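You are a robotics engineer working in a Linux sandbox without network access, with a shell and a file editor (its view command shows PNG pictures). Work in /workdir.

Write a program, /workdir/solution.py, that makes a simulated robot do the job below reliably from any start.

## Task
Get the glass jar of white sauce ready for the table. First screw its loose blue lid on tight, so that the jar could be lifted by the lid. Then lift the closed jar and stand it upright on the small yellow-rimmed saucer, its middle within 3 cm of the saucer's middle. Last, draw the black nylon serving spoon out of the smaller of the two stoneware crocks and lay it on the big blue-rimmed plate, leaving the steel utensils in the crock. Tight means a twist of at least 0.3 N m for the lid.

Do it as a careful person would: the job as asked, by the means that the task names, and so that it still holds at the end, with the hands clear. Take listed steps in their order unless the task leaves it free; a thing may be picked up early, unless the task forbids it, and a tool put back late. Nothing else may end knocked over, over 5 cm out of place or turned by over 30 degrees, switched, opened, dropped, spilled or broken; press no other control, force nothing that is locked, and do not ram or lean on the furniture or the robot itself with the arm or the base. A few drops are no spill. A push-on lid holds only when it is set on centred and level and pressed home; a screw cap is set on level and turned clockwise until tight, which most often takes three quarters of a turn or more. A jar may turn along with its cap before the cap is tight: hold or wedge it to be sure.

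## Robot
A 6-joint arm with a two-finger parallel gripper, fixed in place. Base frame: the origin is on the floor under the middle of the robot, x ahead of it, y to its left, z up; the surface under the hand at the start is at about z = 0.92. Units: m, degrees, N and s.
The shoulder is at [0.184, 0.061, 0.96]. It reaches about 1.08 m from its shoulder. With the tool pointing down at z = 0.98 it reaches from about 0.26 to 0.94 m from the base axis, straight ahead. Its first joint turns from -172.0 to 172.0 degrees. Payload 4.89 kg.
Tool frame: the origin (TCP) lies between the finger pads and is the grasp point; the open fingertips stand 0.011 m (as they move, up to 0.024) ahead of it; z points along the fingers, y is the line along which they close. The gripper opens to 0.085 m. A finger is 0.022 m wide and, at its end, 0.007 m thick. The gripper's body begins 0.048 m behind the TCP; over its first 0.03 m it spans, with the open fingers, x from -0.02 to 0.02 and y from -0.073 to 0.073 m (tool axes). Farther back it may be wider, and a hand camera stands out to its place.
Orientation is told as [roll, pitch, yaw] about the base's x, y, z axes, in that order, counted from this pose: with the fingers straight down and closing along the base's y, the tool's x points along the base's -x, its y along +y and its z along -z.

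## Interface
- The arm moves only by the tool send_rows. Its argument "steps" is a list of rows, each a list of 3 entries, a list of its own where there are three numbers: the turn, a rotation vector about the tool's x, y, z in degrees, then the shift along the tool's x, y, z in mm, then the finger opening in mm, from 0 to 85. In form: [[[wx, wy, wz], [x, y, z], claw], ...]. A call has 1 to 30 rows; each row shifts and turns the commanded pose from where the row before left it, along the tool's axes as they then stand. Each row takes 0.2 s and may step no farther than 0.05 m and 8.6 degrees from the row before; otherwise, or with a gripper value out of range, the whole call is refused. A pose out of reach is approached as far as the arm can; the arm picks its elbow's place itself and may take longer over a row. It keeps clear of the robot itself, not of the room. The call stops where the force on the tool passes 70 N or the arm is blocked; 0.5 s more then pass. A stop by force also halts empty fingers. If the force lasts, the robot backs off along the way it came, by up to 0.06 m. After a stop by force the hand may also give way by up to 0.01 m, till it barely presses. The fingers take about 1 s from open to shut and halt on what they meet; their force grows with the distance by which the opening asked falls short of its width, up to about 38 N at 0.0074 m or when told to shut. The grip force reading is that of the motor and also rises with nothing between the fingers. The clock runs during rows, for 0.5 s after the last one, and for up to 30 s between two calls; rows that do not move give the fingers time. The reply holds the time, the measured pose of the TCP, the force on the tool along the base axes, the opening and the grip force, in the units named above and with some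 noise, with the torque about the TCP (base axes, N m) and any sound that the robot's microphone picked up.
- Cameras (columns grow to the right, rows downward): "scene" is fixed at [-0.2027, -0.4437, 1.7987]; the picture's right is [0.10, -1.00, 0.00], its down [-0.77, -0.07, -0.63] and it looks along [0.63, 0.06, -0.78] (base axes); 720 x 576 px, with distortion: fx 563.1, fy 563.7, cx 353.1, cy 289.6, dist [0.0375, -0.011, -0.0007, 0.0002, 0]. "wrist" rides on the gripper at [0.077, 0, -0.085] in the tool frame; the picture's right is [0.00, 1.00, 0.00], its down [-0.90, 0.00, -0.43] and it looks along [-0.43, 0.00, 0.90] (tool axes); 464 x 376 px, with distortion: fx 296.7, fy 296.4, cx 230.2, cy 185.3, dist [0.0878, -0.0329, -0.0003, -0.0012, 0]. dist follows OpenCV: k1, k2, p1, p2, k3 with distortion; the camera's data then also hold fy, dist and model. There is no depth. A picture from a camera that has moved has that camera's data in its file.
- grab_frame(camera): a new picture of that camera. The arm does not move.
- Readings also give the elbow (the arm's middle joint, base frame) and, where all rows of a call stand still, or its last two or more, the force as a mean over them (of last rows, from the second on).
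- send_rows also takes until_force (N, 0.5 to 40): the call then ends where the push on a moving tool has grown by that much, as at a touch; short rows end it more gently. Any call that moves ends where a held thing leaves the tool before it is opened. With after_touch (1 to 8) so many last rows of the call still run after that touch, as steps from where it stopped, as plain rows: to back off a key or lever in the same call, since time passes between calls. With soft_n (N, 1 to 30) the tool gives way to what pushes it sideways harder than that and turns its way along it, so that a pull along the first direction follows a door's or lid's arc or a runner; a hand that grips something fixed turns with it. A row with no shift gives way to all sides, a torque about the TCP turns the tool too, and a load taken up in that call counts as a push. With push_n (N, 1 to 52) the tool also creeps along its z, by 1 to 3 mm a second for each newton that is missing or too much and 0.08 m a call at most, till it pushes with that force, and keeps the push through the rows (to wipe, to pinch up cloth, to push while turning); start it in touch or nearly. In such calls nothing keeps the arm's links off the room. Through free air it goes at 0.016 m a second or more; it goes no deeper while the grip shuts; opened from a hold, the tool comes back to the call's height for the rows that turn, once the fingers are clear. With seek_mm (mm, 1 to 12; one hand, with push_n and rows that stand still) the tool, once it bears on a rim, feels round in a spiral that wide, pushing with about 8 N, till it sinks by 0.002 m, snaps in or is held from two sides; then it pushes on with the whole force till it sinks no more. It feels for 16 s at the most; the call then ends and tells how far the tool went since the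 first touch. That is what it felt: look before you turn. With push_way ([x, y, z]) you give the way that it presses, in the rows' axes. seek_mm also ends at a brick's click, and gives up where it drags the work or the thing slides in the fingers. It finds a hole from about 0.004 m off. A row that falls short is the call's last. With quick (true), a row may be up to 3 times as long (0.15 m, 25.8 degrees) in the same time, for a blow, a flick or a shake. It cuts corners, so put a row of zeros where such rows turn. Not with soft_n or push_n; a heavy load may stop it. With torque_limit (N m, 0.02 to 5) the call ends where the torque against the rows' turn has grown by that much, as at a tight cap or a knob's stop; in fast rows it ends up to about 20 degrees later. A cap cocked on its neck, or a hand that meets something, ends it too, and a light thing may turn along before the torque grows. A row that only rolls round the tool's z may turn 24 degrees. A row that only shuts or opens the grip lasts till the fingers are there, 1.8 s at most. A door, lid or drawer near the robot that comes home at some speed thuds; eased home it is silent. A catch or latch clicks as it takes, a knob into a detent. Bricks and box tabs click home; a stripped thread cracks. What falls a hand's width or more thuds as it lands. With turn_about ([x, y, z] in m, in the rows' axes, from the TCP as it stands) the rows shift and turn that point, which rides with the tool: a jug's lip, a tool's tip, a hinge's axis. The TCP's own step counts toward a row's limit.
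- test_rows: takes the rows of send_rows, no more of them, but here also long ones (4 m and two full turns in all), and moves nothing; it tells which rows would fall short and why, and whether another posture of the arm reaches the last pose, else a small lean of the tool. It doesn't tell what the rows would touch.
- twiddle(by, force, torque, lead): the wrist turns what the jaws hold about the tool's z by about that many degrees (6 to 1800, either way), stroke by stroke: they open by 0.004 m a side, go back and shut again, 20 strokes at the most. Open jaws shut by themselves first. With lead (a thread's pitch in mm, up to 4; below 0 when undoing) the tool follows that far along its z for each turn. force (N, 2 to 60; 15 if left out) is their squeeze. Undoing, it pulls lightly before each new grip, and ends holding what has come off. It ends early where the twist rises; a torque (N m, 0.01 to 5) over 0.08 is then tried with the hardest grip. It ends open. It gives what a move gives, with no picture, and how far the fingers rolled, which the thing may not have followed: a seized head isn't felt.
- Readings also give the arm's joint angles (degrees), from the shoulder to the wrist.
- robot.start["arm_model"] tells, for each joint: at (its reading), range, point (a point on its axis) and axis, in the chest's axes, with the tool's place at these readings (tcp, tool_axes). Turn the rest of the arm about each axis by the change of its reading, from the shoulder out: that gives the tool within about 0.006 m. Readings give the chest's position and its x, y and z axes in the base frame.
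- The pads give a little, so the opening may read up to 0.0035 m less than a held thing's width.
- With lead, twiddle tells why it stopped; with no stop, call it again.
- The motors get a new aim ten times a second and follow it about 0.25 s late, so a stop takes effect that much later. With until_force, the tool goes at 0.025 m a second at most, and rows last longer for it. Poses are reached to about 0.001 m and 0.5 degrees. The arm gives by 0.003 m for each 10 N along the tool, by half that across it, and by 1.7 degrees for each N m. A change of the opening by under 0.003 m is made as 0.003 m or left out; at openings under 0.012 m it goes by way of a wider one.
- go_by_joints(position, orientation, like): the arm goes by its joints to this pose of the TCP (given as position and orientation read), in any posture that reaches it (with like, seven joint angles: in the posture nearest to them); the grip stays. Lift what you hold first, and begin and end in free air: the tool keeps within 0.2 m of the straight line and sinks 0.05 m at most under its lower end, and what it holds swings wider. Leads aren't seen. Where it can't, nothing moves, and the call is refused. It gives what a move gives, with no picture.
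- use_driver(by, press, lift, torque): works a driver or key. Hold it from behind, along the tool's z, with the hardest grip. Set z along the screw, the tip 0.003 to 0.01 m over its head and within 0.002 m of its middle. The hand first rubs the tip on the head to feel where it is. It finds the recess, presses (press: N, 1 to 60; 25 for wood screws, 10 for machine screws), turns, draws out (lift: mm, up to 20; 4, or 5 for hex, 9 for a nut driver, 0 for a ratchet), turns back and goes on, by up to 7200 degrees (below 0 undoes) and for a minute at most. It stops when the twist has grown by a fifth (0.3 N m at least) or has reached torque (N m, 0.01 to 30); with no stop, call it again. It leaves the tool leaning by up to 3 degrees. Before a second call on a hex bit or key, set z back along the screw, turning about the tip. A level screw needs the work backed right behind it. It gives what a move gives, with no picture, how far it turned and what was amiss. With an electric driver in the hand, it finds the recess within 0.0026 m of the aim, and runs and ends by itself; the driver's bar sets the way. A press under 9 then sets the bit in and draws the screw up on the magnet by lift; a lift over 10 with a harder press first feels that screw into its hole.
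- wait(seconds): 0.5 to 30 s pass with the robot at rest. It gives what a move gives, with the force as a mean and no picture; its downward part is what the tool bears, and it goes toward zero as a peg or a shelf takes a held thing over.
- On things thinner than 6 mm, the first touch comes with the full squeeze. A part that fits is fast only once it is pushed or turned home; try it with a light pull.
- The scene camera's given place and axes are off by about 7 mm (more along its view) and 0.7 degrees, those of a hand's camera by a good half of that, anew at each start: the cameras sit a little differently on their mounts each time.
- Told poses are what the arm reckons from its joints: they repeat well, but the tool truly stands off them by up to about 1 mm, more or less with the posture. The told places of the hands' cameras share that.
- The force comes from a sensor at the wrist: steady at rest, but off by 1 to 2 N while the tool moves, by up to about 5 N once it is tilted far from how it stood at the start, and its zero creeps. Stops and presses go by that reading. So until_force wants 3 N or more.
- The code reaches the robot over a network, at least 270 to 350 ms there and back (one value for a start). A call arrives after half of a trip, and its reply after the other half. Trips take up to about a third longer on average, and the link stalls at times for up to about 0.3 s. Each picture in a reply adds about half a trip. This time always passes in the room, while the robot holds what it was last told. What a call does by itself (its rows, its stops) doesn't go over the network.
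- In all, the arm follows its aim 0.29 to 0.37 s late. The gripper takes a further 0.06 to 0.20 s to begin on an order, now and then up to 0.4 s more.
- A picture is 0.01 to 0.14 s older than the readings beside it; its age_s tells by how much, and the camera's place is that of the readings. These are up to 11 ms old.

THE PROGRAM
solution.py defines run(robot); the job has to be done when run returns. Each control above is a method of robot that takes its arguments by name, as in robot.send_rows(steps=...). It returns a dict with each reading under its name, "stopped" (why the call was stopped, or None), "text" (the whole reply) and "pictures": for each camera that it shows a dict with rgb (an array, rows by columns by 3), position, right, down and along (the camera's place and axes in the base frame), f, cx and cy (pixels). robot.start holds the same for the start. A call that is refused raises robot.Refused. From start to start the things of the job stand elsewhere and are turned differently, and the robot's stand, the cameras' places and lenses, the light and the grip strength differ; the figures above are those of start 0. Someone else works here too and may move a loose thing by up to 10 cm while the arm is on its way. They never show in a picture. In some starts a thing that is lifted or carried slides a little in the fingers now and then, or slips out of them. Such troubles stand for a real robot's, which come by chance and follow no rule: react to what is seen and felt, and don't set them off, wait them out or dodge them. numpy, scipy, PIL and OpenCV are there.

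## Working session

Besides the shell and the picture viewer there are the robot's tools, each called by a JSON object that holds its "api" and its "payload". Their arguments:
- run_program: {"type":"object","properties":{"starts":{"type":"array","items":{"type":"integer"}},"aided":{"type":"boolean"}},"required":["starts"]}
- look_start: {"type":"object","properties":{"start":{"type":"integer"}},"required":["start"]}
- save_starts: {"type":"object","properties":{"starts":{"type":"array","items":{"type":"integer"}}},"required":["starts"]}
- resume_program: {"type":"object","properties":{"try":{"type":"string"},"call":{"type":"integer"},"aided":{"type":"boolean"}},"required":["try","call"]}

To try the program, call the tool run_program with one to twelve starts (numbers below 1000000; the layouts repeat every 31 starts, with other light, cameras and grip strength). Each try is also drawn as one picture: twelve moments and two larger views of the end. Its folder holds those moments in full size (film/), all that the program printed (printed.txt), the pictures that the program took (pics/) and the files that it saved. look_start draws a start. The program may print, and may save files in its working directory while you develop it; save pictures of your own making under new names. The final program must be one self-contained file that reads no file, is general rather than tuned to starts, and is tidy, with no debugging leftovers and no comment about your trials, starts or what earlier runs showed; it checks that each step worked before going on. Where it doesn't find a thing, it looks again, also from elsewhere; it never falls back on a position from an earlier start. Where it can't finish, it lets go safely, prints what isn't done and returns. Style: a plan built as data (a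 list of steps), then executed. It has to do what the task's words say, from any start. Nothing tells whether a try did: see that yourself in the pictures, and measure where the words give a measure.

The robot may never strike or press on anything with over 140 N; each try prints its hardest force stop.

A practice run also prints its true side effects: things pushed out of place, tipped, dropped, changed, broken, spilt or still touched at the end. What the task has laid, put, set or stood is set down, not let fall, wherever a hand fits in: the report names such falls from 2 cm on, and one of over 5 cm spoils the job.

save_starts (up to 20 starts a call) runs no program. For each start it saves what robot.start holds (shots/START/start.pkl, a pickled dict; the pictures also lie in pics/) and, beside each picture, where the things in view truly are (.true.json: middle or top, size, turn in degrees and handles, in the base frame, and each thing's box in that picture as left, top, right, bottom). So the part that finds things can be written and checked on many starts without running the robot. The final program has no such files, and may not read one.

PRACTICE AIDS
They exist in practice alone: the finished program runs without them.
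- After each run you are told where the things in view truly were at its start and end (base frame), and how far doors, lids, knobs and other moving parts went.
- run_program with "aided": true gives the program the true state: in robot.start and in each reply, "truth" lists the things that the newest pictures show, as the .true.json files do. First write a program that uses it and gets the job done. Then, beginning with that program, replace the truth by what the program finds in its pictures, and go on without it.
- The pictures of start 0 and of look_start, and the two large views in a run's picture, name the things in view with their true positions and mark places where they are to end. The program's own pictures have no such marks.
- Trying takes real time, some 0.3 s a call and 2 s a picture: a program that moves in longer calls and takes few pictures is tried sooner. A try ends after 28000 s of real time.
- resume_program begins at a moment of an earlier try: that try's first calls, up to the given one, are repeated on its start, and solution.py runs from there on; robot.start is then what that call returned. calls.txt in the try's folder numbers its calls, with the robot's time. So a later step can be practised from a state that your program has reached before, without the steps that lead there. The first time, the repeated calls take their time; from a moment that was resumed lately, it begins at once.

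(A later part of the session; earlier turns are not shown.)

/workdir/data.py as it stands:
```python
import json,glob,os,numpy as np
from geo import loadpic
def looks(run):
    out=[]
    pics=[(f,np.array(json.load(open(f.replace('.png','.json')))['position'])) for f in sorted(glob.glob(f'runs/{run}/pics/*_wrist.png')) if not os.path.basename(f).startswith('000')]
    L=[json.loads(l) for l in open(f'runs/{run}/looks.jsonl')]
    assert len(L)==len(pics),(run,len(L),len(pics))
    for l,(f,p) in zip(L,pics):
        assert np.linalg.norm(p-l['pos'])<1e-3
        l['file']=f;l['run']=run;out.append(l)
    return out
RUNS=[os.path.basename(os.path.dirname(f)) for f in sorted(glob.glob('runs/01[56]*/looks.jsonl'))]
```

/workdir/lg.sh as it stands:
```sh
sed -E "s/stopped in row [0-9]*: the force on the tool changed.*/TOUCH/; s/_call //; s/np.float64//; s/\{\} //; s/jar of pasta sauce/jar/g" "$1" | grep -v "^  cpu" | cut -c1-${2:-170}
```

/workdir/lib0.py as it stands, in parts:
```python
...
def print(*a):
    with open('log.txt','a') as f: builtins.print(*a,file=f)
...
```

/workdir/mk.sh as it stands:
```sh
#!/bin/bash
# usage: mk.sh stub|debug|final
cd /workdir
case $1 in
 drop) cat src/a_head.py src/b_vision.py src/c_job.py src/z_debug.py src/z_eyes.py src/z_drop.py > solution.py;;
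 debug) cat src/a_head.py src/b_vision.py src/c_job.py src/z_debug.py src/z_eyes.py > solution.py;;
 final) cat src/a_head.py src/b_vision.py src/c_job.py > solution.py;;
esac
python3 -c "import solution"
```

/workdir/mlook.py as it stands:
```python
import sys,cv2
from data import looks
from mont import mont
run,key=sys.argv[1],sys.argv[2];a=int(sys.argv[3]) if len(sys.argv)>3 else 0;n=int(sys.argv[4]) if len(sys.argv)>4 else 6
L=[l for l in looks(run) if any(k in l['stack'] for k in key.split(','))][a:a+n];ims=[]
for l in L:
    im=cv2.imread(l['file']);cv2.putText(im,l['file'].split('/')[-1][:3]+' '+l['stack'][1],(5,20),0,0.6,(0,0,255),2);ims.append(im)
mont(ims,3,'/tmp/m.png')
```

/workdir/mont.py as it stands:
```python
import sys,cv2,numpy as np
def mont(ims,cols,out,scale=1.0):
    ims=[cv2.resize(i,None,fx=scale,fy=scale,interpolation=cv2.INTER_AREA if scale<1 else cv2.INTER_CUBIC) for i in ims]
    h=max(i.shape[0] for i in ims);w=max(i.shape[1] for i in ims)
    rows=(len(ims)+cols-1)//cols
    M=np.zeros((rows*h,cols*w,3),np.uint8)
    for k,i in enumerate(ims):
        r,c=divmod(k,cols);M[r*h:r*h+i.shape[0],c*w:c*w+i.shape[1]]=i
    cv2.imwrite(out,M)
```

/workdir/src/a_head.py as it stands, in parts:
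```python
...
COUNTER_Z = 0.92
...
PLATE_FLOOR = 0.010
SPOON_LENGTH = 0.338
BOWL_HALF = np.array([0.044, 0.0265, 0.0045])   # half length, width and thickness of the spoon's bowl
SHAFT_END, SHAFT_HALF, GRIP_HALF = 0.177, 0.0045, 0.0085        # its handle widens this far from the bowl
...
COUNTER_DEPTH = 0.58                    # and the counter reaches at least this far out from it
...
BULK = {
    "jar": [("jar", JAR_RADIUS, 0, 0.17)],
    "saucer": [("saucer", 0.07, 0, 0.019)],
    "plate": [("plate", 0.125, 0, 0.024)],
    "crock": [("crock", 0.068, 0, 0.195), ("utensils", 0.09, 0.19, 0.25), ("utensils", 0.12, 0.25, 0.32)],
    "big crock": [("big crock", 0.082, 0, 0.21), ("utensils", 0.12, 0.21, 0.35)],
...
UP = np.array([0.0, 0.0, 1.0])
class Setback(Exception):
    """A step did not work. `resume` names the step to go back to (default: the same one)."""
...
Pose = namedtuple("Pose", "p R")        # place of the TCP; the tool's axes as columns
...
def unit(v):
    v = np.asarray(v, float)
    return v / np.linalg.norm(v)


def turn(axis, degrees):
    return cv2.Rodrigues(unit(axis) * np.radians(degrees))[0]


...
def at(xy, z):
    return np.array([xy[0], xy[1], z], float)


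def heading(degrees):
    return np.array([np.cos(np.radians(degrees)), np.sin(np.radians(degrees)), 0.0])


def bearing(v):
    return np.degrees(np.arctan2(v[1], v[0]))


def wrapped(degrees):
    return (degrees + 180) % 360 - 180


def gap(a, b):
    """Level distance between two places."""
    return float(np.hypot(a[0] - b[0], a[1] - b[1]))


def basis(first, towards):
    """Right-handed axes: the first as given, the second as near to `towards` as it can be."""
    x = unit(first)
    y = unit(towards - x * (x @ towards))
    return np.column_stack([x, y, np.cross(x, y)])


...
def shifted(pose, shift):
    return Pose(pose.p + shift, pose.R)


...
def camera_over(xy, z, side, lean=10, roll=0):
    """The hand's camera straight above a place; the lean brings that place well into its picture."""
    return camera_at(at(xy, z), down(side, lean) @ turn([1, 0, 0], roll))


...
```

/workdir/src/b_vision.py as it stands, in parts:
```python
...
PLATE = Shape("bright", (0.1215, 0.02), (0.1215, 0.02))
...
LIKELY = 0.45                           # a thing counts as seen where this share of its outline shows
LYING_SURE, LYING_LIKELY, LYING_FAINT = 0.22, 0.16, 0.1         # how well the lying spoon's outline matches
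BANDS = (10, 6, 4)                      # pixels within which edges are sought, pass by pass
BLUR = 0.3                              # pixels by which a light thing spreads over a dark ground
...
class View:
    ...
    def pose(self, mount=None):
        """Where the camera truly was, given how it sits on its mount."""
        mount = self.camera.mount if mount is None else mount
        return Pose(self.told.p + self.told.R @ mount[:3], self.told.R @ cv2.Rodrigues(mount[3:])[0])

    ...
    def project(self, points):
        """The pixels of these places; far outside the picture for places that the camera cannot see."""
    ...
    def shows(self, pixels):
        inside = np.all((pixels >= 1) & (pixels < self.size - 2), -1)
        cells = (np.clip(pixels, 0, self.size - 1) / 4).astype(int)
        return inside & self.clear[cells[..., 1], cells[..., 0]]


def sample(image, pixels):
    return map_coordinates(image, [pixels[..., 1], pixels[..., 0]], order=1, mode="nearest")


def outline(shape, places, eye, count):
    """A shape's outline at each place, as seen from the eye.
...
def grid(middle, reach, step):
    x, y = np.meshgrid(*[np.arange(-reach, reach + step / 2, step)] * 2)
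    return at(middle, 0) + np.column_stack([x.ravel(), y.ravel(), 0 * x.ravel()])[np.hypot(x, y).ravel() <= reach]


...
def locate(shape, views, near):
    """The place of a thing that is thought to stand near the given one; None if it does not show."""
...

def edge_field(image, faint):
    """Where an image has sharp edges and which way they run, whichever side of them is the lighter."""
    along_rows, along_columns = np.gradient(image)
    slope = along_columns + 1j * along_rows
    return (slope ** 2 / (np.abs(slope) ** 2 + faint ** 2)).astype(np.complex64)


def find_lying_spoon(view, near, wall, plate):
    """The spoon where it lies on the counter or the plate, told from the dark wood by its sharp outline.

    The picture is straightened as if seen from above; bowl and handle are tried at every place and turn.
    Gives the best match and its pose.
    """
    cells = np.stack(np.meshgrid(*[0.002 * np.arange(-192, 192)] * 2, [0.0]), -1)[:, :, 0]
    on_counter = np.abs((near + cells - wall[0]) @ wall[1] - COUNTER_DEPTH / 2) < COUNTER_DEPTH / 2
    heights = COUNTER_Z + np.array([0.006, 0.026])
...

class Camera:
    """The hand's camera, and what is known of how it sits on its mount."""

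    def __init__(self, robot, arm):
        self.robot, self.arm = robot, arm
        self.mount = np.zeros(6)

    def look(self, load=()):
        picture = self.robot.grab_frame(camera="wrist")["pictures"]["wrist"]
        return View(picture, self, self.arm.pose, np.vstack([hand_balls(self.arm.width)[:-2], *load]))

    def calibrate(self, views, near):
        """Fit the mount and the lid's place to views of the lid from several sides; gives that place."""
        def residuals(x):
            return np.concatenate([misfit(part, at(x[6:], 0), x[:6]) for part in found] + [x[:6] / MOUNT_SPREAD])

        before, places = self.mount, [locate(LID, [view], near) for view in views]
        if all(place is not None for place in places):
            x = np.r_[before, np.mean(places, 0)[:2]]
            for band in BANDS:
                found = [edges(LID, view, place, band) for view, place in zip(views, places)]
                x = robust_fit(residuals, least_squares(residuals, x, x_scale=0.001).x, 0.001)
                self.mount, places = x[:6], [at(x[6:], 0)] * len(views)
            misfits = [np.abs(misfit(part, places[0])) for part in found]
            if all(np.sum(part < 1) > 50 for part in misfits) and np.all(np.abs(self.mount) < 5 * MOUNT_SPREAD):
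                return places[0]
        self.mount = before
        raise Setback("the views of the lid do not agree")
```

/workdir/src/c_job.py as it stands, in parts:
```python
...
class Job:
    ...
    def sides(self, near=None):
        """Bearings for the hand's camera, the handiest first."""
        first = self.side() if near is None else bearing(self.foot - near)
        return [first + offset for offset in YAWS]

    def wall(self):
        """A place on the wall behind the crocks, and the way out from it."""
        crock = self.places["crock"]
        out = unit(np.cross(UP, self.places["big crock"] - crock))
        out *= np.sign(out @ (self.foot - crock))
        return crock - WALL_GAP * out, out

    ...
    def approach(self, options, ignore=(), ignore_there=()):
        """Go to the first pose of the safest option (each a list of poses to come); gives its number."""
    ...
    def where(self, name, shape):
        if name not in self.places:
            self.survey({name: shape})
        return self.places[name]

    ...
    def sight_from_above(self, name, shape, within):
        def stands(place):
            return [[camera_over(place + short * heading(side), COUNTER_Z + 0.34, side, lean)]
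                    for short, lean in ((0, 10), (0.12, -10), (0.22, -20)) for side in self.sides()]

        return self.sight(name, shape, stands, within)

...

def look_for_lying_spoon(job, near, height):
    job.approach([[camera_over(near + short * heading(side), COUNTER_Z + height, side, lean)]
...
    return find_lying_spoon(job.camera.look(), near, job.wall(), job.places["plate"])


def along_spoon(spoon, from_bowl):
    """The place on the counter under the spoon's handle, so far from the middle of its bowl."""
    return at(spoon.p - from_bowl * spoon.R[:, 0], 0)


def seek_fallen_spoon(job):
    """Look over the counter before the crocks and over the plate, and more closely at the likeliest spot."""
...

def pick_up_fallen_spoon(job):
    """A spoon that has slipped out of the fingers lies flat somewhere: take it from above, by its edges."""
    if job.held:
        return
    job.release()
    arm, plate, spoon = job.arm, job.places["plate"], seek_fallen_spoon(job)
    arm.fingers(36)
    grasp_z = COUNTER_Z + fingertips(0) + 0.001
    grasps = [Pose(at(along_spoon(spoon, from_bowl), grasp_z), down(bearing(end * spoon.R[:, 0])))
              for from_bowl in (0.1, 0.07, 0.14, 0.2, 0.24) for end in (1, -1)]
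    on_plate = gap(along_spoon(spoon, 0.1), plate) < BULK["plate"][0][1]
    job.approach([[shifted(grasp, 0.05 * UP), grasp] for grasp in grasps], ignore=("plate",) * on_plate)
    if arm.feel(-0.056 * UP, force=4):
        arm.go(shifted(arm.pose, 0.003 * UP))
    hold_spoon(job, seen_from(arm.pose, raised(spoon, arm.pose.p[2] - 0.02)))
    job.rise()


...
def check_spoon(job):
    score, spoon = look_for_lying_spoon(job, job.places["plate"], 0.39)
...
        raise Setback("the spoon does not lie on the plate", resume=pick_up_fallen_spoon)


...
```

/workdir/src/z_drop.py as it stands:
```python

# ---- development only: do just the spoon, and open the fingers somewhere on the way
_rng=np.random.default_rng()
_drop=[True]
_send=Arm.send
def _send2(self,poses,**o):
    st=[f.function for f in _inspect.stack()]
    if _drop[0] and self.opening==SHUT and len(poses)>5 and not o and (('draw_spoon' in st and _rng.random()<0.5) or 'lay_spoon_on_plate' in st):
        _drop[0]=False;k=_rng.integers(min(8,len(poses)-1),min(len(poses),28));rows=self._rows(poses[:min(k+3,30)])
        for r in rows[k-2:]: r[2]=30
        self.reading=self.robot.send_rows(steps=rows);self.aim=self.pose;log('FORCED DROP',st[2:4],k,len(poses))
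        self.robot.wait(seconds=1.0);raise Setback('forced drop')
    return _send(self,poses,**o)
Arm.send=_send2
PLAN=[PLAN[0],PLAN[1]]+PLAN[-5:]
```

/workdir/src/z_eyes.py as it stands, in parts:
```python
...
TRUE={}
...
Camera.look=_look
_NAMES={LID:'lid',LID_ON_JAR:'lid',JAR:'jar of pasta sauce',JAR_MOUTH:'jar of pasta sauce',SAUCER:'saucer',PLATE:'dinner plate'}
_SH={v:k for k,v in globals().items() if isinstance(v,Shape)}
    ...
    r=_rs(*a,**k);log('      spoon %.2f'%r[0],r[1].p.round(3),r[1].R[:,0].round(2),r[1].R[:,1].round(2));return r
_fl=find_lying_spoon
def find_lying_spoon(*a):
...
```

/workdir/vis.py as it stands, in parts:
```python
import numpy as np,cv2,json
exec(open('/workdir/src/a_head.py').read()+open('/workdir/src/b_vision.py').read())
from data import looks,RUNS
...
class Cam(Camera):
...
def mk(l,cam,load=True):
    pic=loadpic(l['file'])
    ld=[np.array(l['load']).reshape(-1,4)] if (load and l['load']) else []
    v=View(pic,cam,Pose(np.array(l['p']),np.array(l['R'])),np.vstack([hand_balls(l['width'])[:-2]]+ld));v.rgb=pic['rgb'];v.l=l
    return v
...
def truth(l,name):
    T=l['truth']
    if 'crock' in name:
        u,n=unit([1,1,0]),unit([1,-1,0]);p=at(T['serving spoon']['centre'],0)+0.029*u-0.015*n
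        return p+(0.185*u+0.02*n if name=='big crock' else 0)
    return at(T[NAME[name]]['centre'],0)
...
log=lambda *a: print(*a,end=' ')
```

View /tmp/m.png

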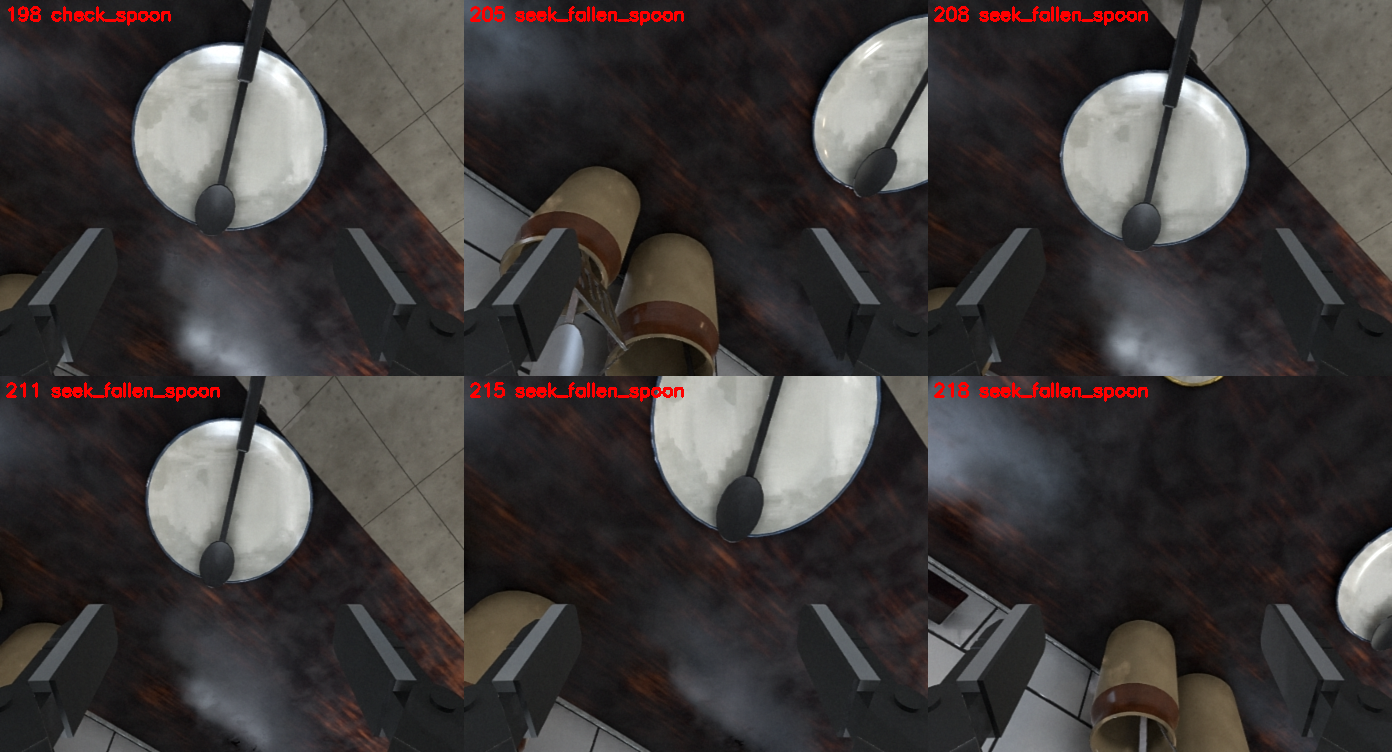

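```bash
cd /workdir && cat > t19.py <<'E'
from vis import *
import glob,os,pickle,sys
from multiprocessing import Pool
items=[]
for d in sorted(glob.glob('runs/02[5-7]*')):
    try: L=looks(os.path.basename(d))
    except Exception as e: continue
    n=0;last=None
    for l in L:
        if 'look_for_lying_spoon' in l['stack'] and l['truth']['serving spoon']['centre'][2]<0.96:
            c=Cam();c.mount=np.array(l['mount']);v=mk(l,c);t=l['truth']['serving spoon']
            ends=np.array([t['centre']+s*0.1*heading(t['yaw']) for s in (-1,0,1.3)])
            if v.shows(v.project(ends)).all() and n<4:
                n+=1;items.append((l,truth(L[0],'crock')))
def ef(k,sig):
    def edge_field(image,faint):
        a,b=np.gradient(image);slope=b+1j*a;power=np.abs(slope)**2
        return (slope**2/(power+faint**2+(k*gaussian_filter(power,sig) if faint<0.1 else 0))).astype(np.complex64)
    return edge_field
def ef2(sig):
    def edge_field(image,faint):
        a,b=np.gradient(image);slope=b+1j*a;power=np.abs(slope)**2
        top=cv2.dilate(np.float32(power),np.ones((sig,sig),np.uint8))
        return (slope**2/((top if faint<0.1 else power)+faint**2)).astype(np.complex64)
    return edge_field
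V=[ef(0,1),ef(1,2),ef2(5),ef2(3)]
def one(it):
    l,cr=it;c=Cam();c.mount=np.array(l['mount']);v=mk(l,c);t=l['truth']['serving spoon'];out_=unit([-1,1,0]);r=[]
    for f in V:
        globals()['edge_field']=f
        s,sp=find_lying_spoon(v,at(t['centre'],0),(cr-0.085*out_,out_),truth(l,'plate'))
        ok=gap(along_spoon(sp,0.125),t['centre'])<0.02 and abs(wrapped(bearing(sp.R[:,0])-t['yaw']))<10
        r.append('%.2f%s'%(s,' ' if ok else 'X'))
    return l['run'][:3]+l['run'][9:]+' %.3f '%t['centre'][2]+' '.join(r)
print(len(items))
with Pool(2) as p: R=p.map(one,items)
for a,b in zip(R[::2],R[1::2]+['']): print(a,' | ',b)
E
time python3 t19.py
```

```text
40multiprocessing.pool.RemoteTraceback: 
"""
Traceback (most recent call last):
  File "/workdir/t19.py", line 32, in one
    ok=gap(along_spoon(sp,0.125),t['centre'])<0.02 and abs(wrapped(bearing(sp.R[:,0])-t['yaw']))<10
           ^^^^^^^^^^^
NameError: name 'along_spoon' is not defined. Did you mean: 'find_spoon'?
"""

The above exception was the direct cause of the following exception:

Traceback (most recent call last):
  File "/workdir/t19.py", line 36, in <module>
    with Pool(2) as p: R=p.map(one,items)
                         ~~~~~^^^^^^^^^^^
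NameError: name 'along_spoon' is not defined

real	0m12.755s
user	0m18.957s
sys	0m0.190s
```

```bash
cd /workdir && sed -i "s/along_spoon(sp,0.125)/sp.p-0.125*sp.R[:,0]/" t19.py && time python3 t19.py
```

```text
40
02543 0.924 0.24  0.24  0.24  0.24   |  02543 0.924 0.27  0.27  0.27  0.27 
02544 0.924 0.35  0.35  0.35  0.35   |  02544 0.924 0.31  0.31  0.31  0.31 
02544 0.924 0.16X 0.16X 0.16X 0.16X  |  02544 0.924 0.30  0.30  0.30  0.30 
02546 0.948 0.29  0.29  0.29  0.29   |  02546 0.948 0.33  0.33  0.33  0.33 
02547 0.944 0.21  0.21  0.21  0.21   |  02547 0.947 0.35  0.35  0.35  0.35 
02548 0.924 0.22  0.22  0.22  0.22   |  02548 0.924 0.25  0.25  0.25  0.25 
02548 0.948 0.28  0.28  0.28  0.28   |  02643 0.924 0.28  0.28  0.28  0.28 
02643 0.924 0.31  0.31  0.31  0.31   |  02643 0.924 0.16  0.16  0.16  0.16 
02643 0.924 0.12  0.12  0.12  0.12   |  02649 0.924 0.13  0.13  0.13  0.13 
02649 0.924 0.13X 0.13X 0.13X 0.13X  |  02649 0.924 0.14  0.14  0.14  0.14 
02649 0.924 0.11X 0.11X 0.11X 0.11X  |  02650 0.948 0.24  0.24  0.24  0.24 
02662 0.948 0.24  0.24  0.24  0.24   |  02663 0.945 0.33  0.33  0.33  0.33 
02663 0.948 0.39  0.39  0.39  0.39   |  02731 0.946 0.15  0.15  0.15  0.15 
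02732 0.948 0.34  0.34  0.34  0.34   |  02735 0.948 0.34  0.34  0.34  0.34 
02740 0.948 0.31  0.31  0.31  0.31   |  02764 0.948 0.30  0.30  0.30  0.30 
02765 0.948 0.29  0.29  0.29  0.29   |  02766 0.948 0.34  0.34  0.34  0.34 
02767 0.948 0.32  0.32  0.32  0.32   |  02768 0.947 0.17  0.17  0.17  0.17 
02768 0.947 0.16  0.16  0.16  0.16   |  02768 0.947 0.16  0.16  0.16  0.16 
02768 0.947 0.18  0.18  0.18  0.18   |  02769 0.948 0.32  0.32  0.32  0.32 
02770 0.948 0.35  0.35  0.35  0.35   |  02771 0.948 0.35  0.35  0.35  0.35 
real	2m24.698s
user	4m37.694s
sys	0m0.608s
```

```bash
cd /workdir && sed -i "s/globals()\['edge_field'\]=f/import vis;vis.edge_field=f/" t19.py && time python3 t19.py
```

```text
40
02543 0.924 0.24  0.17  0.14  0.15   |  02543 0.924 0.27  0.18  0.15  0.17 
02544 0.924 0.35  0.21  0.20  0.19   |  02544 0.924 0.31  0.22  0.17  0.19 
02544 0.924 0.16X 0.10X 0.11X 0.12X  |  02544 0.924 0.30  0.21  0.17  0.19 
02546 0.948 0.29  0.18  0.18  0.18   |  02546 0.948 0.33  0.27  0.27  0.25 
02547 0.944 0.21  0.16  0.15  0.15   |  02547 0.947 0.35  0.24  0.23  0.23 
02548 0.924 0.22  0.14  0.13  0.15   |  02548 0.924 0.25  0.17  0.16  0.18 
02548 0.948 0.28  0.23  0.24  0.22   |  02643 0.924 0.28  0.19  0.17  0.19 
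02643 0.924 0.31  0.21  0.18  0.20   |  02643 0.924 0.16  0.10  0.09  0.11 
02643 0.924 0.12  0.09  0.08X 0.09   |  02649 0.924 0.13  0.09  0.08  0.09 
02649 0.924 0.13X 0.08X 0.09X 0.11   |  02649 0.924 0.14  0.09  0.08X 0.10X
02649 0.924 0.11X 0.08X 0.08X 0.09X  |  02650 0.948 0.24  0.18  0.18  0.19 
02662 0.948 0.24  0.16  0.15  0.16   |  02663 0.945 0.33  0.23  0.22  0.22 
02663 0.948 0.39  0.25  0.26  0.26   |  02731 0.946 0.15  0.12  0.13  0.12 
02732 0.948 0.34  0.25  0.24  0.26   |  02735 0.948 0.34  0.25  0.26  0.26 
02740 0.948 0.31  0.24  0.24  0.24   |  02764 0.948 0.30  0.21  0.22  0.22 
02765 0.948 0.29  0.21  0.17  0.18   |  02766 0.948 0.34  0.27  0.28  0.28 
02767 0.948 0.32  0.23  0.23  0.23   |  02768 0.947 0.17  0.15  0.15  0.14 
02768 0.947 0.16  0.14  0.14  0.13   |  02768 0.947 0.16  0.14  0.16  0.14 
02768 0.947 0.18  0.13  0.13  0.13   |  02769 0.948 0.32  0.23  0.22  0.22 
02770 0.948 0.35  0.24  0.23  0.24   |  02771 0.948 0.35  0.26  0.24  0.24 
real	2m23.059s
user	4m34.406s
sys	0m0.983s
```

```bash
cd /workdir && cat > t20.py <<'E'
from vis import *
ims=[]
for run in ['027_start68','027_start31','027_start32']:
    L=looks(run);l=[l for l in L if 'check_spoon' in l['stack']][0]
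    c=Cam();c.mount=np.array(l['mount']);v=mk(l,c);t=l['truth']['serving spoon'];print(t)
    cells=np.stack(np.meshgrid(*[0.001*np.arange(-220,220)]*2,[0.0]),-1)[:,:,0]
    R=turn(UP,t['yaw']);px=v.project(np.array(t['centre'])+cells@R.T)
    im=np.stack([sample(v.rgb[:,:,k].astype(float),px) for k in (2,1,0)],-1);im=np.uint8(255*(im/255)**0.6).copy()
    cv2.ellipse(im,(220+125,220),(44,26),0,0,360,(0,0,255),1);cv2.rectangle(im,(220-169,220-8),(220+125-177,228),(0,0,255),1)
    ims.append(im)
mont(ims,3,'/tmp/m.png')
E
python3 t20.py
```

```text
{'name': 'serving spoon', 'centre': [0.508, -0.13, 0.947], 'size': [0.338, 0.053, 0.009], 'yaw': -12.0, 'tilt': 1, 'foot_top_z': [0.941, 0.954], 'handles': [[0.402, -0.107, 0.949]]}
{'name': 'serving spoon', 'centre': [0.418, -0.209, 0.946], 'size': [0.338, 0.053, 0.009], 'yaw': -20.0, 'tilt': 2, 'foot_top_z': [0.936, 0.956], 'handles': [[0.316, -0.172, 0.95]]}
{'name': 'serving spoon', 'centre': [0.636, -0.206, 0.948], 'size': [0.338, 0.053, 0.009], 'yaw': -3.0, 'tilt': 180, 'foot_top_z': [0.943, 0.953], 'handles': [[0.527, -0.2, 0.948]]}
```

View /tmp/m.png

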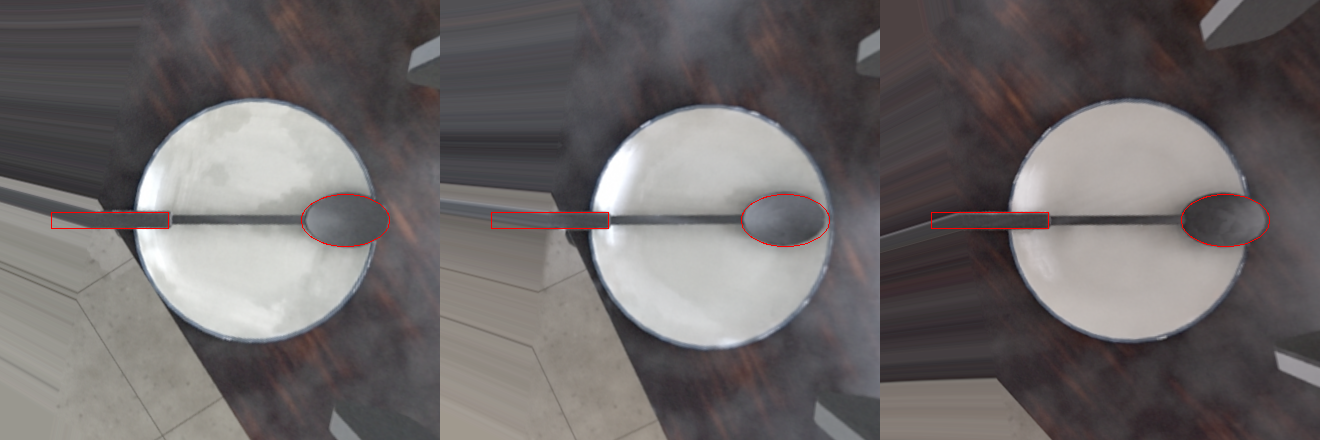

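```bash
cd /workdir && python3 - <<'E'
def sub(f,a,b):
    s=open(f).read();assert s.count(a)==1,(f,a,s.count(a));open(f,'w').write(s.replace(a,b))
V,J,H='src/b_vision.py','src/c_job.py','src/a_head.py'
s=open(V).read()
a,b=s.index('def find_lying_spoon('),s.index('class Camera:')
s=s[:a]+'''def lying(bowl, angle):
    return Pose(bowl, basis(heading(angle), heading(angle + 90)))


def under_spoon(spoon, places):
    """Which of the places lie under the bowl, and which under the handle, of a spoon that lies flat."""
    along, across = (places - spoon.p) @ spoon.R[:, 0], np.abs((places - spoon.p) @ spoon.R[:, 1])
    return (np.hypot(along / BOWL_HALF[0], across / BOWL_HALF[1]) < 1,
            (along < -BOWL_HALF[0]) & (along > BOWL_HALF[0] - SPOON_LENGTH)
            & (across < np.where(along < -SHAFT_END, GRIP_HALF, SHAFT_HALF)))


def find_spoon_on_plate(view, plate):
    """The spoon whose shape best covers what is dark on the white plate; None if it is not there."""
    places = grid(plate, PLATE.upper[0] - 0.01, 0.002) + (COUNTER_Z + PLATE.upper[1] + 0.006) * UP
    places = places[view.shows(view.project(places))]
    tones = sample(view.maps["bright"], view.project(places))
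    dark = tones < np.median(tones) - 1.1
    if dark.sum() < 250:
        return None

    def overlap(spoon):
        covered = np.logical_or(*under_spoon(spoon, places))
        return np.sum(covered & dark) / np.sum(covered | dark)

    middle = places[dark].mean(0)
    angle = bearing(np.linalg.eigh(np.cov(places[dark].T))[1][:, -1])
    spoon = max((lying(middle + shift * heading(way), way) for way in (angle, angle + 180)
                 for shift in np.arange(-0.05, SPOON_LENGTH, 0.003)), key=overlap)
    return spoon if overlap(spoon) > LIKELY else None


def find_spoon_on_counter(view, near, wall):
    """The spoon where it lies on the counter, told from the dark wood by its sharp outline.

    The picture is straightened as if seen from above; bowl and handle are tried at every place and turn.
    Gives the best match and its pose.
    """
    cells = np.stack(np.meshgrid(*[0.002 * np.arange(-192, 192)] * 2, [0.0]), -1)[:, :, 0]
    places = at(near, COUNTER_Z + 0.006) + cells
    on_counter = np.abs((places - wall[0]) @ wall[1] - COUNTER_DEPTH / 2) < COUNTER_DEPTH / 2
    pixels = view.project(places)
    field = on_counter * view.shows(pixels) * edge_field(sample(view.maps["bright"], pixels), 0.08)
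    field = fft2(field - gaussian_filter(field, 5))
    finds = []
    for angle in range(0, 360, 2):
        spoon = lying(SPOON_MIDDLE * heading(angle), angle)
        stencils = [edge_field(cv2.GaussianBlur(np.float32(part), (0, 0), 0.6), 0.2)
                    for part in under_spoon(spoon, cells)]
        scores = np.min([ifft2(field * fft2(np.fft.ifftshift(stencil)).conj()).real / np.abs(stencil).sum()
                         for stencil in stencils], 0)
        finds.append((scores.max(), shifted(spoon, places.reshape(-1, 3)[np.argmax(scores)])))
    return max(finds, key=lambda find: find[0])


'''+s[b:]
open(V,'w').write(s)
sub(V,'''LYING_SURE, LYING_LIKELY, LYING_FAINT = 0.22, 0.16, 0.1         # how well the lying spoon's outline matches
''','''LYING_LIKELY, LYING_SURE = 0.16, 0.22   # how well the spoon's faint outline on the counter has to match
''')
sub(H,"SPOON_LENGTH = 0.338\n","SPOON_LENGTH, SPOON_MIDDLE = 0.338, 0.125       # its middle lies this far from the middle of its bowl\n")
s=open(J).read()
a,b=s.index('def look_for_lying_spoon('),s.index('def pick_up_fallen_spoon(')
s=s[:a]+'''def look_on_plate(job):
    view = job.sight_from_above("plate", PLATE, within=0.02)
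    return find_spoon_on_plate(view, job.places["plate"])


def look_on_counter(job, near, height):
    job.approach([[camera_over(near + short * heading(side), COUNTER_Z + height, side, lean)]
                  for short, lean in ((0.13, 0), (0.25, -10)) for side in job.sides()])
    return find_spoon_on_counter(job.camera.look(), near, job.wall())


def along_spoon(spoon, from_bowl=SPOON_MIDDLE):
    """The place on the counter under the spoon's handle, so far from the middle of its bowl."""
    return at(spoon.p - from_bowl * spoon.R[:, 0], 0)


def search_counter(job):
    """Look over the counter before the crocks and round the plate, and more closely at each likely spot."""
    crock, plate = job.places["crock"], job.places["plate"]
    before, along = crock + 0.2 * job.wall()[1], 0.2 * unit(job.places["big crock"] - crock)
    finds = [(0.0, None)]
    for near in (before, plate, before - along, before + along, before - 2 * along, plate - along):
        with suppress(Setback):
            finds.append(look_on_counter(job, along_spoon(look_on_counter(job, near, 0.46)[1]), 0.39))
        if finds[-1][0] > LYING_SURE:
            break
    score, spoon = max(finds, key=lambda find: find[0])
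    if score < LYING_LIKELY:
        raise Setback("could not find the spoon", resume=grip_spoon)
    return spoon


'''+s[b:]
open(J,'w').write(s)
sub(J,'''    arm, plate, spoon = job.arm, job.places["plate"], seek_fallen_spoon(job)
''','''    arm, spoon = job.arm, look_on_plate(job) or search_counter(job)
''')
sub(J,'''    on_plate = gap(along_spoon(spoon, 0.1), plate) < BULK''','''    on_plate = gap(along_spoon(spoon, 0.1), job.places["plate"]) < BULK''')
sub(J,'''    score, spoon = look_for_lying_spoon(job, job.places["plate"], 0.39)
    if score < LYING_FAINT or gap(along_spoon(spoon, 0.12), job.places["plate"]) > 0.08:
''','''    spoon = look_on_plate(job)
    if spoon is None or gap(along_spoon(spoon), job.places["plate"]) > 0.08:
''')
s=open('src/z_eyes.py').read();s=s[:s.index('_fl=find_lying_spoon')]+'''def _sperr(sp):
    t=TRUE.get('serving spoon')
    if sp is None or t is None: return str(t and t['centre'])
    m=along_spoon(sp);return '%s %d err %.0f %.0f %s'%(m[:2].round(3),bearing(sp.R[:,0]),1000*gap(m,t['centre']),wrapped(bearing(sp.R[:,0])-t['yaw']),t['centre'])
_fl=find_spoon_on_counter
def find_spoon_on_counter(*a):
    r=_fl(*a);log('      lying %.2f'%r[0],_sperr(r[1]));return r
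_fp=find_spoon_on_plate
def find_spoon_on_plate(*a):
    r=_fp(*a);log('      onplate',r is not None,_sperr(r));return r
'''
open('src/z_eyes.py','w').write(s)
E
cat > t21.py <<'E'
from vis import *
import vis,glob,os
src=open('src/b_vision.py').read();f=src[src.index('def find_spoon_on_plate'):src.index('def find_spoon_on_counter')].replace('return spoon if overlap(spoon) > LIKELY else None','return overlap(spoon),spoon,dark.sum()');exec(f)
res=[];neg=[]
for d in sorted(glob.glob('runs/02[1-7]*')):
    try: L=looks(os.path.basename(d))
    except Exception as e: continue
    n=0
    for l in L:
        if l['load'] or 'dinner plate' not in l['seen'] or 'serving spoon' not in l['truth']: continue
        plate=truth(l,'plate');t=l['truth']['serving spoon']
        if np.linalg.norm(l['pos']-at(plate,0.94))>0.5 or gap(l['pos'],plate)>0.2: continue
        c=Cam();c.mount=np.array(l['mount']);v=mk(l,c)
        if v.shows(v.project(grid(plate,0.1,0.02)+0.94*UP)).mean()<0.7: continue
        p=locate(PLATE,[v],plate)
        if p is None: print('noplate',l['file']);continue
        r=find_spoon_on_plate(v,p);g=gap(t['centre'],plate)
        if g>0.3: neg.append(r and (l['file'],round(r[0],2),r[2]));continue
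        n+=1
        if n<3: res.append('%s g%.0f '%(d[5:8]+d[14:],1000*g)+('None' if r is None else '%.2f e%.0f %.0f'%(r[0],1000*gap(r[1].p-0.125*r[1].R[:,0],t['centre']),wrapped(bearing(r[1].R[:,0])-t['yaw']))))
print(' | '.join(res));print(len(neg),[n for n in neg if n])
E
time python3 t21.py
```

```text
0210 g28 0.91 e1 -0 | 0211 g28 0.84 e13 -0 | 0215 g27 0.91 e1 -0 | 02233 g23 0.90 e1 0 | 02234 g35 0.93 e2 1 | 02235 g30 0.92 e1 -1 | 02236 g35 0.91 e1 -0 | 02237 g51 0.92 e2 0 | 02238 g27 0.91 e3 -1 | 02239 g37 0.90 e5 -0 | 02240 g40 0.87 e3 0 | 02241 g26 0.88 e2 -0 | 02242 g37 0.89 e3 0 | 02546 g27 0.86 e4 -1 | 02546 g26 0.89 e2 0 | 02547 g94 0.92 e7 -0 | 02547 g94 0.90 e4 -1 | 02548 g205 None | 02548 g205 None | 02643 g162 None | 02643 g162 None | 02650 g32 0.90 e0 0 | 02662 g30 0.89 e2 -0 | 02663 g99 0.90 e2 1 | 02663 g36 0.93 e2 -1 | 02731 g54 0.81 e4 -1 | 02732 g33 0.89 e8 -0 | 02735 g28 0.92 e1 -1 | 02740 g38 0.87 e4 0 | 02764 g32 0.83 e3 0 | 02765 g31 0.85 e10 -0 | 02766 g31 0.90 e3 -1 | 02767 g38 0.91 e5 -1 | 02768 g37 0.86 e2 -0 | 02768 g37 0.85 e5 0 | 02769 g40 0.87 e5 1 | 02770 g36 0.84 e7 -1 | 02771 g36 0.86 e10 -0
38 []
real	0m16.528s
user	0m15.925s
sys	0m0.440s
```

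```bash
cd /workdir && ./mk.sh debug; ./lg.sh runs/027_start64/log.txt 150 | awk '/STEP pick up the lid/,/STEP lift the jar/' | grep -v "approach option" | head -64
```

```text
STEP pick up the lid
    1 t 83.2 p [0.1561, -0.4801, 0.9784] F [0.0, -0.5, -0.5] Tz -0.02 w 0.0765 0.0 j7 -15.8
    9 t 86.4 p [0.1559, -0.4805, 0.98] F [0.1, -0.6, -0.1] Tz -0.01 w 0.0765 0.0 j7 -15.8
  look ['sight', 'pick_up_lid', 'g']
      locate LID 0.81 [ 0.1554 -0.4801] err [-0.6 -0.1]
    1 t 88.2 p [0.1553, -0.4802, 0.9706] F [-0.1, -0.6, -0.3] Tz 0.0 w 0.0765 0.1 j7 -15.9
    {'until_force': 5} 10 t 91.1 p [0.1561, -0.4799, 0.9413] F [-0.3, -0.1, 0.3] Tz 0.01 w 0.0765 0.0 j7 -15.9
    1 t 93.4 p [0.156, -0.48, 0.9416] F [-0.4, -0.2, 0.4] Tz 0.01 w 0.0604 39.1 j7 -15.9
    13 t 97.0 p [0.1556, -0.48, 1.131] F [-0.5, -0.7, -0.5] Tz -0.02 w 0.0604 39.2 j7 -15.9
STEP set the lid on the jar
    18 t 101.9 p [0.4115, -0.6036, 1.1544] F [0.1, 0.2, 0.2] Tz -0.01 w 0.06 36.8 j7 7.3
     moved lid [0.156, -0.48, 0.927] [0.411, -0.601, 1.14] 130.0 10
  look ['sight', 'set_lid_on_jar', 'g']
      locate JAR 0.80 [ 0.4009 -0.5389] err [-0.1  3.1]
    3 t 104.4 p [0.4131, -0.5986, 1.154] F [0.2, -0.3, -0.1] Tz -0.01 w 0.06 36.4 j7 7.5
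     moved lid [0.411, -0.601, 1.14] [0.412, -0.596, 1.14] 130.0 10
  look ['sight', 'set_lid_on_jar', 'g']
      locate JAR_MOUTH 0.75 [ 0.4003 -0.5427] err [-0.7 -0.7]
      hold 0.70 [ 1.6 -1.1  4.2] err [ 1.2 -0.5 -3.1]
    4 t 106.9 p [0.4011, -0.5443, 1.124] F [0.0, -0.3, 0.1] Tz 0.0 w 0.06 36.5 j7 8.7
     moved lid [0.412, -0.596, 1.14] [0.401, -0.544, 1.11] 130.0 0
  look ['confirm', 'set_lid_on_jar', 'g']
      locate JAR 0.82 [ 0.4009 -0.5399] err [-0.1  2.1]
      hold 0.77 [ 0.1 -0.8  6.4] err [-0.2 -0.8 -0.6]
    3 t 109.2 p [0.4016, -0.5446, 1.1024] F [-0.1, -0.2, 0.5] Tz 0.0 w 0.06 36.5 j7 8.8
    {'until_force': 4} 11 t 110.8 p [0.4017, -0.5439, 1.0993] F [-0.4, -0.5, 0.8] Tz -0.01 w 0.06 36.9 j7 8.8 TOUCH
    1 t 112.0 p [0.4026, -0.5443, 1.1011] F [-0.3, -0.3, 0.0] Tz -0.02 w 0.0596 36.6 j7 8.9
    {'until_force': 4} 11 t 113.6 p [0.4025, -0.5442, 1.0993] F [-0.1, -0.1, 0.3] Tz 0.0 w 0.0596 37.2 j7 8.9 TOUCH
    1 t 114.8 p [0.401, -0.5429, 1.1009] F [-0.3, -0.2, -0.3] Tz -0.01 w 0.0596 36.3 j7 8.8
    {'until_force': 4} 11 t 117.0 p [0.4008, -0.5424, 1.0918] F [-0.8, 0.6, 0.0] Tz 0.02 w 0.0596 36.5 j7 8.8 TOUCH
    1 t 118.2 p [0.4015, -0.546, 1.1015] F [0.0, -0.8, -0.5] Tz 0.0 w 0.0596 36.7 j7 8.7
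    {'until_force': 4} 11 t 119.8 p [0.4014, -0.546, 1.0992] F [-0.1, -0.4, -0.2] Tz 0.0 w 0.0596 37.0 j7 8.7 TOUCH
    1 t 121.0 p [0.4021, -0.543, 1.1012] F [-0.3, -0.5, -0.1] Tz -0.01 w 0.0596 36.4 j7 8.9
    {'until_force': 4} 11 t 122.5 p [0.4017, -0.543, 1.0991] F [-0.3, -0.3, 0.8] Tz 0.0 w 0.0596 36.4 j7 8.9 TOUCH
    1 t 123.7 p [0.4008, -0.5437, 1.1012] F [-0.1, -0.2, -0.7] Tz -0.01 w 0.0596 36.6 j7 8.7
    {'until_force': 4} 11 t 125.4 p [0.4006, -0.5434, 1.099] F [-0.2, -0.1, 0.1] Tz -0.01 w 0.0596 36.8 j7 8.8 TOUCH
    1 t 126.5 p [0.4027, -0.5451, 1.1012] F [-0.2, 0.0, -0.4] Tz -0.01 w 0.0596 36.7 j7 8.9
    {'until_force': 4} 11 t 128.2 p [0.4027, -0.5453, 1.0991] F [-0.5, -0.2, -0.1] Tz 0.0 w 0.0596 36.5 j7 8.9 TOUCH
SETBACK Setback("the lid sits on the jar's rim")
    1 t 129.3 p [0.4027, -0.5454, 1.0991] F [-0.3, -0.2, -0.1] Tz -0.01 w 0.0596 36.5 j7 8.9
    3 t 130.9 p [0.4024, -0.5449, 1.13] F [-0.2, -0.5, -0.6] Tz -0.02 w 0.0596 36.5 j7 8.9
STEP set the lid on the jar
    6 t 133.3 p [0.4117, -0.6026, 1.1528] F [0.1, 0.6, 0.0] Tz -0.01 w 0.0596 36.8 j7 7.5
     moved jar [0.401, -0.542, 0.999] [0.398, -0.545, 0.999] -15.0 0
     moved lid [0.401, -0.544, 1.11] [0.411, -0.6, 1.14] 128.0 11
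  look ['sight', 'set_lid_on_jar', 'g']
      locate JAR 0.80 [ 0.3991 -0.5423] err [1.1 2.7]
    3 t 135.9 p [0.4106, -0.6022, 1.1529] F [0.4, 0.3, 0.0] Tz -0.01 w 0.0596 35.7 j7 7.4
  look ['sight', 'set_lid_on_jar', 'g']
      locate JAR_MOUTH 0.78 [ 0.3973 -0.5453] err [-0.7 -0.3]
      hold 0.71 [-4.1 -0.9 12.7] err [-4.1 -0.8  6.6]
    4 t 138.3 p [0.3975, -0.5405, 1.1312] F [-0.3, -0.3, -0.5] Tz 0.0 w 0.0596 35.5 j7 8.5
     moved lid [0.41, -0.6, 1.14] [0.397, -0.541, 1.119] 128.0 1
  look ['confirm', 'set_lid_on_jar', 'g']
      locate JAR 0.81 [ 0.3964 -0.5402] err [-1.6  4.8]
      hold 0.77 [-4.5 -1.2 12.9] err [-4.  -0.6  7.7]
    3 t 140.7 p [0.3976, -0.5408, 1.1094] F [-0.3, -0.2, 0.3] Tz 0.01 w 0.0596 35.3 j7 8.6
    {'until_force': 4} 11 t 143.5 p [0.3976, -0.541, 1.0982] F [0.0, 0.0, 0.3] Tz 0.01 w 0.0596 35.6 j7 8.6 TOUCH
    1 t 145.1 p [0.3976, -0.5411, 1.0982] F [-0.6, -0.1, -0.4] Tz 0.0 w 0.0853 0.0 j7 8.5
    3 t 146.6 p [0.397, -0.5412, 1.1301] F [-0.3, -0.5, -0.2] Tz -0.02 w 0.0853 0.0 j7 8.5
STEP screw the lid tight
    4 t 148.7 p [0.4086, -0.6054, 1.1626] F [-0.1, 0.4, 0.1] Tz 0.0 w 0.0853 0.0 j7 7.1
     moved lid [0.397, -0.541, 1.119] [0.398, -0.545, 1.077] 130.0 0
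  look ['sight', 'sight_from_above', 'reach_round_lid']
```

```bash
cd /workdir && python3 mlook.py 027_start64 set_lid_on_jar 0 6
```

```text
(no output)
```

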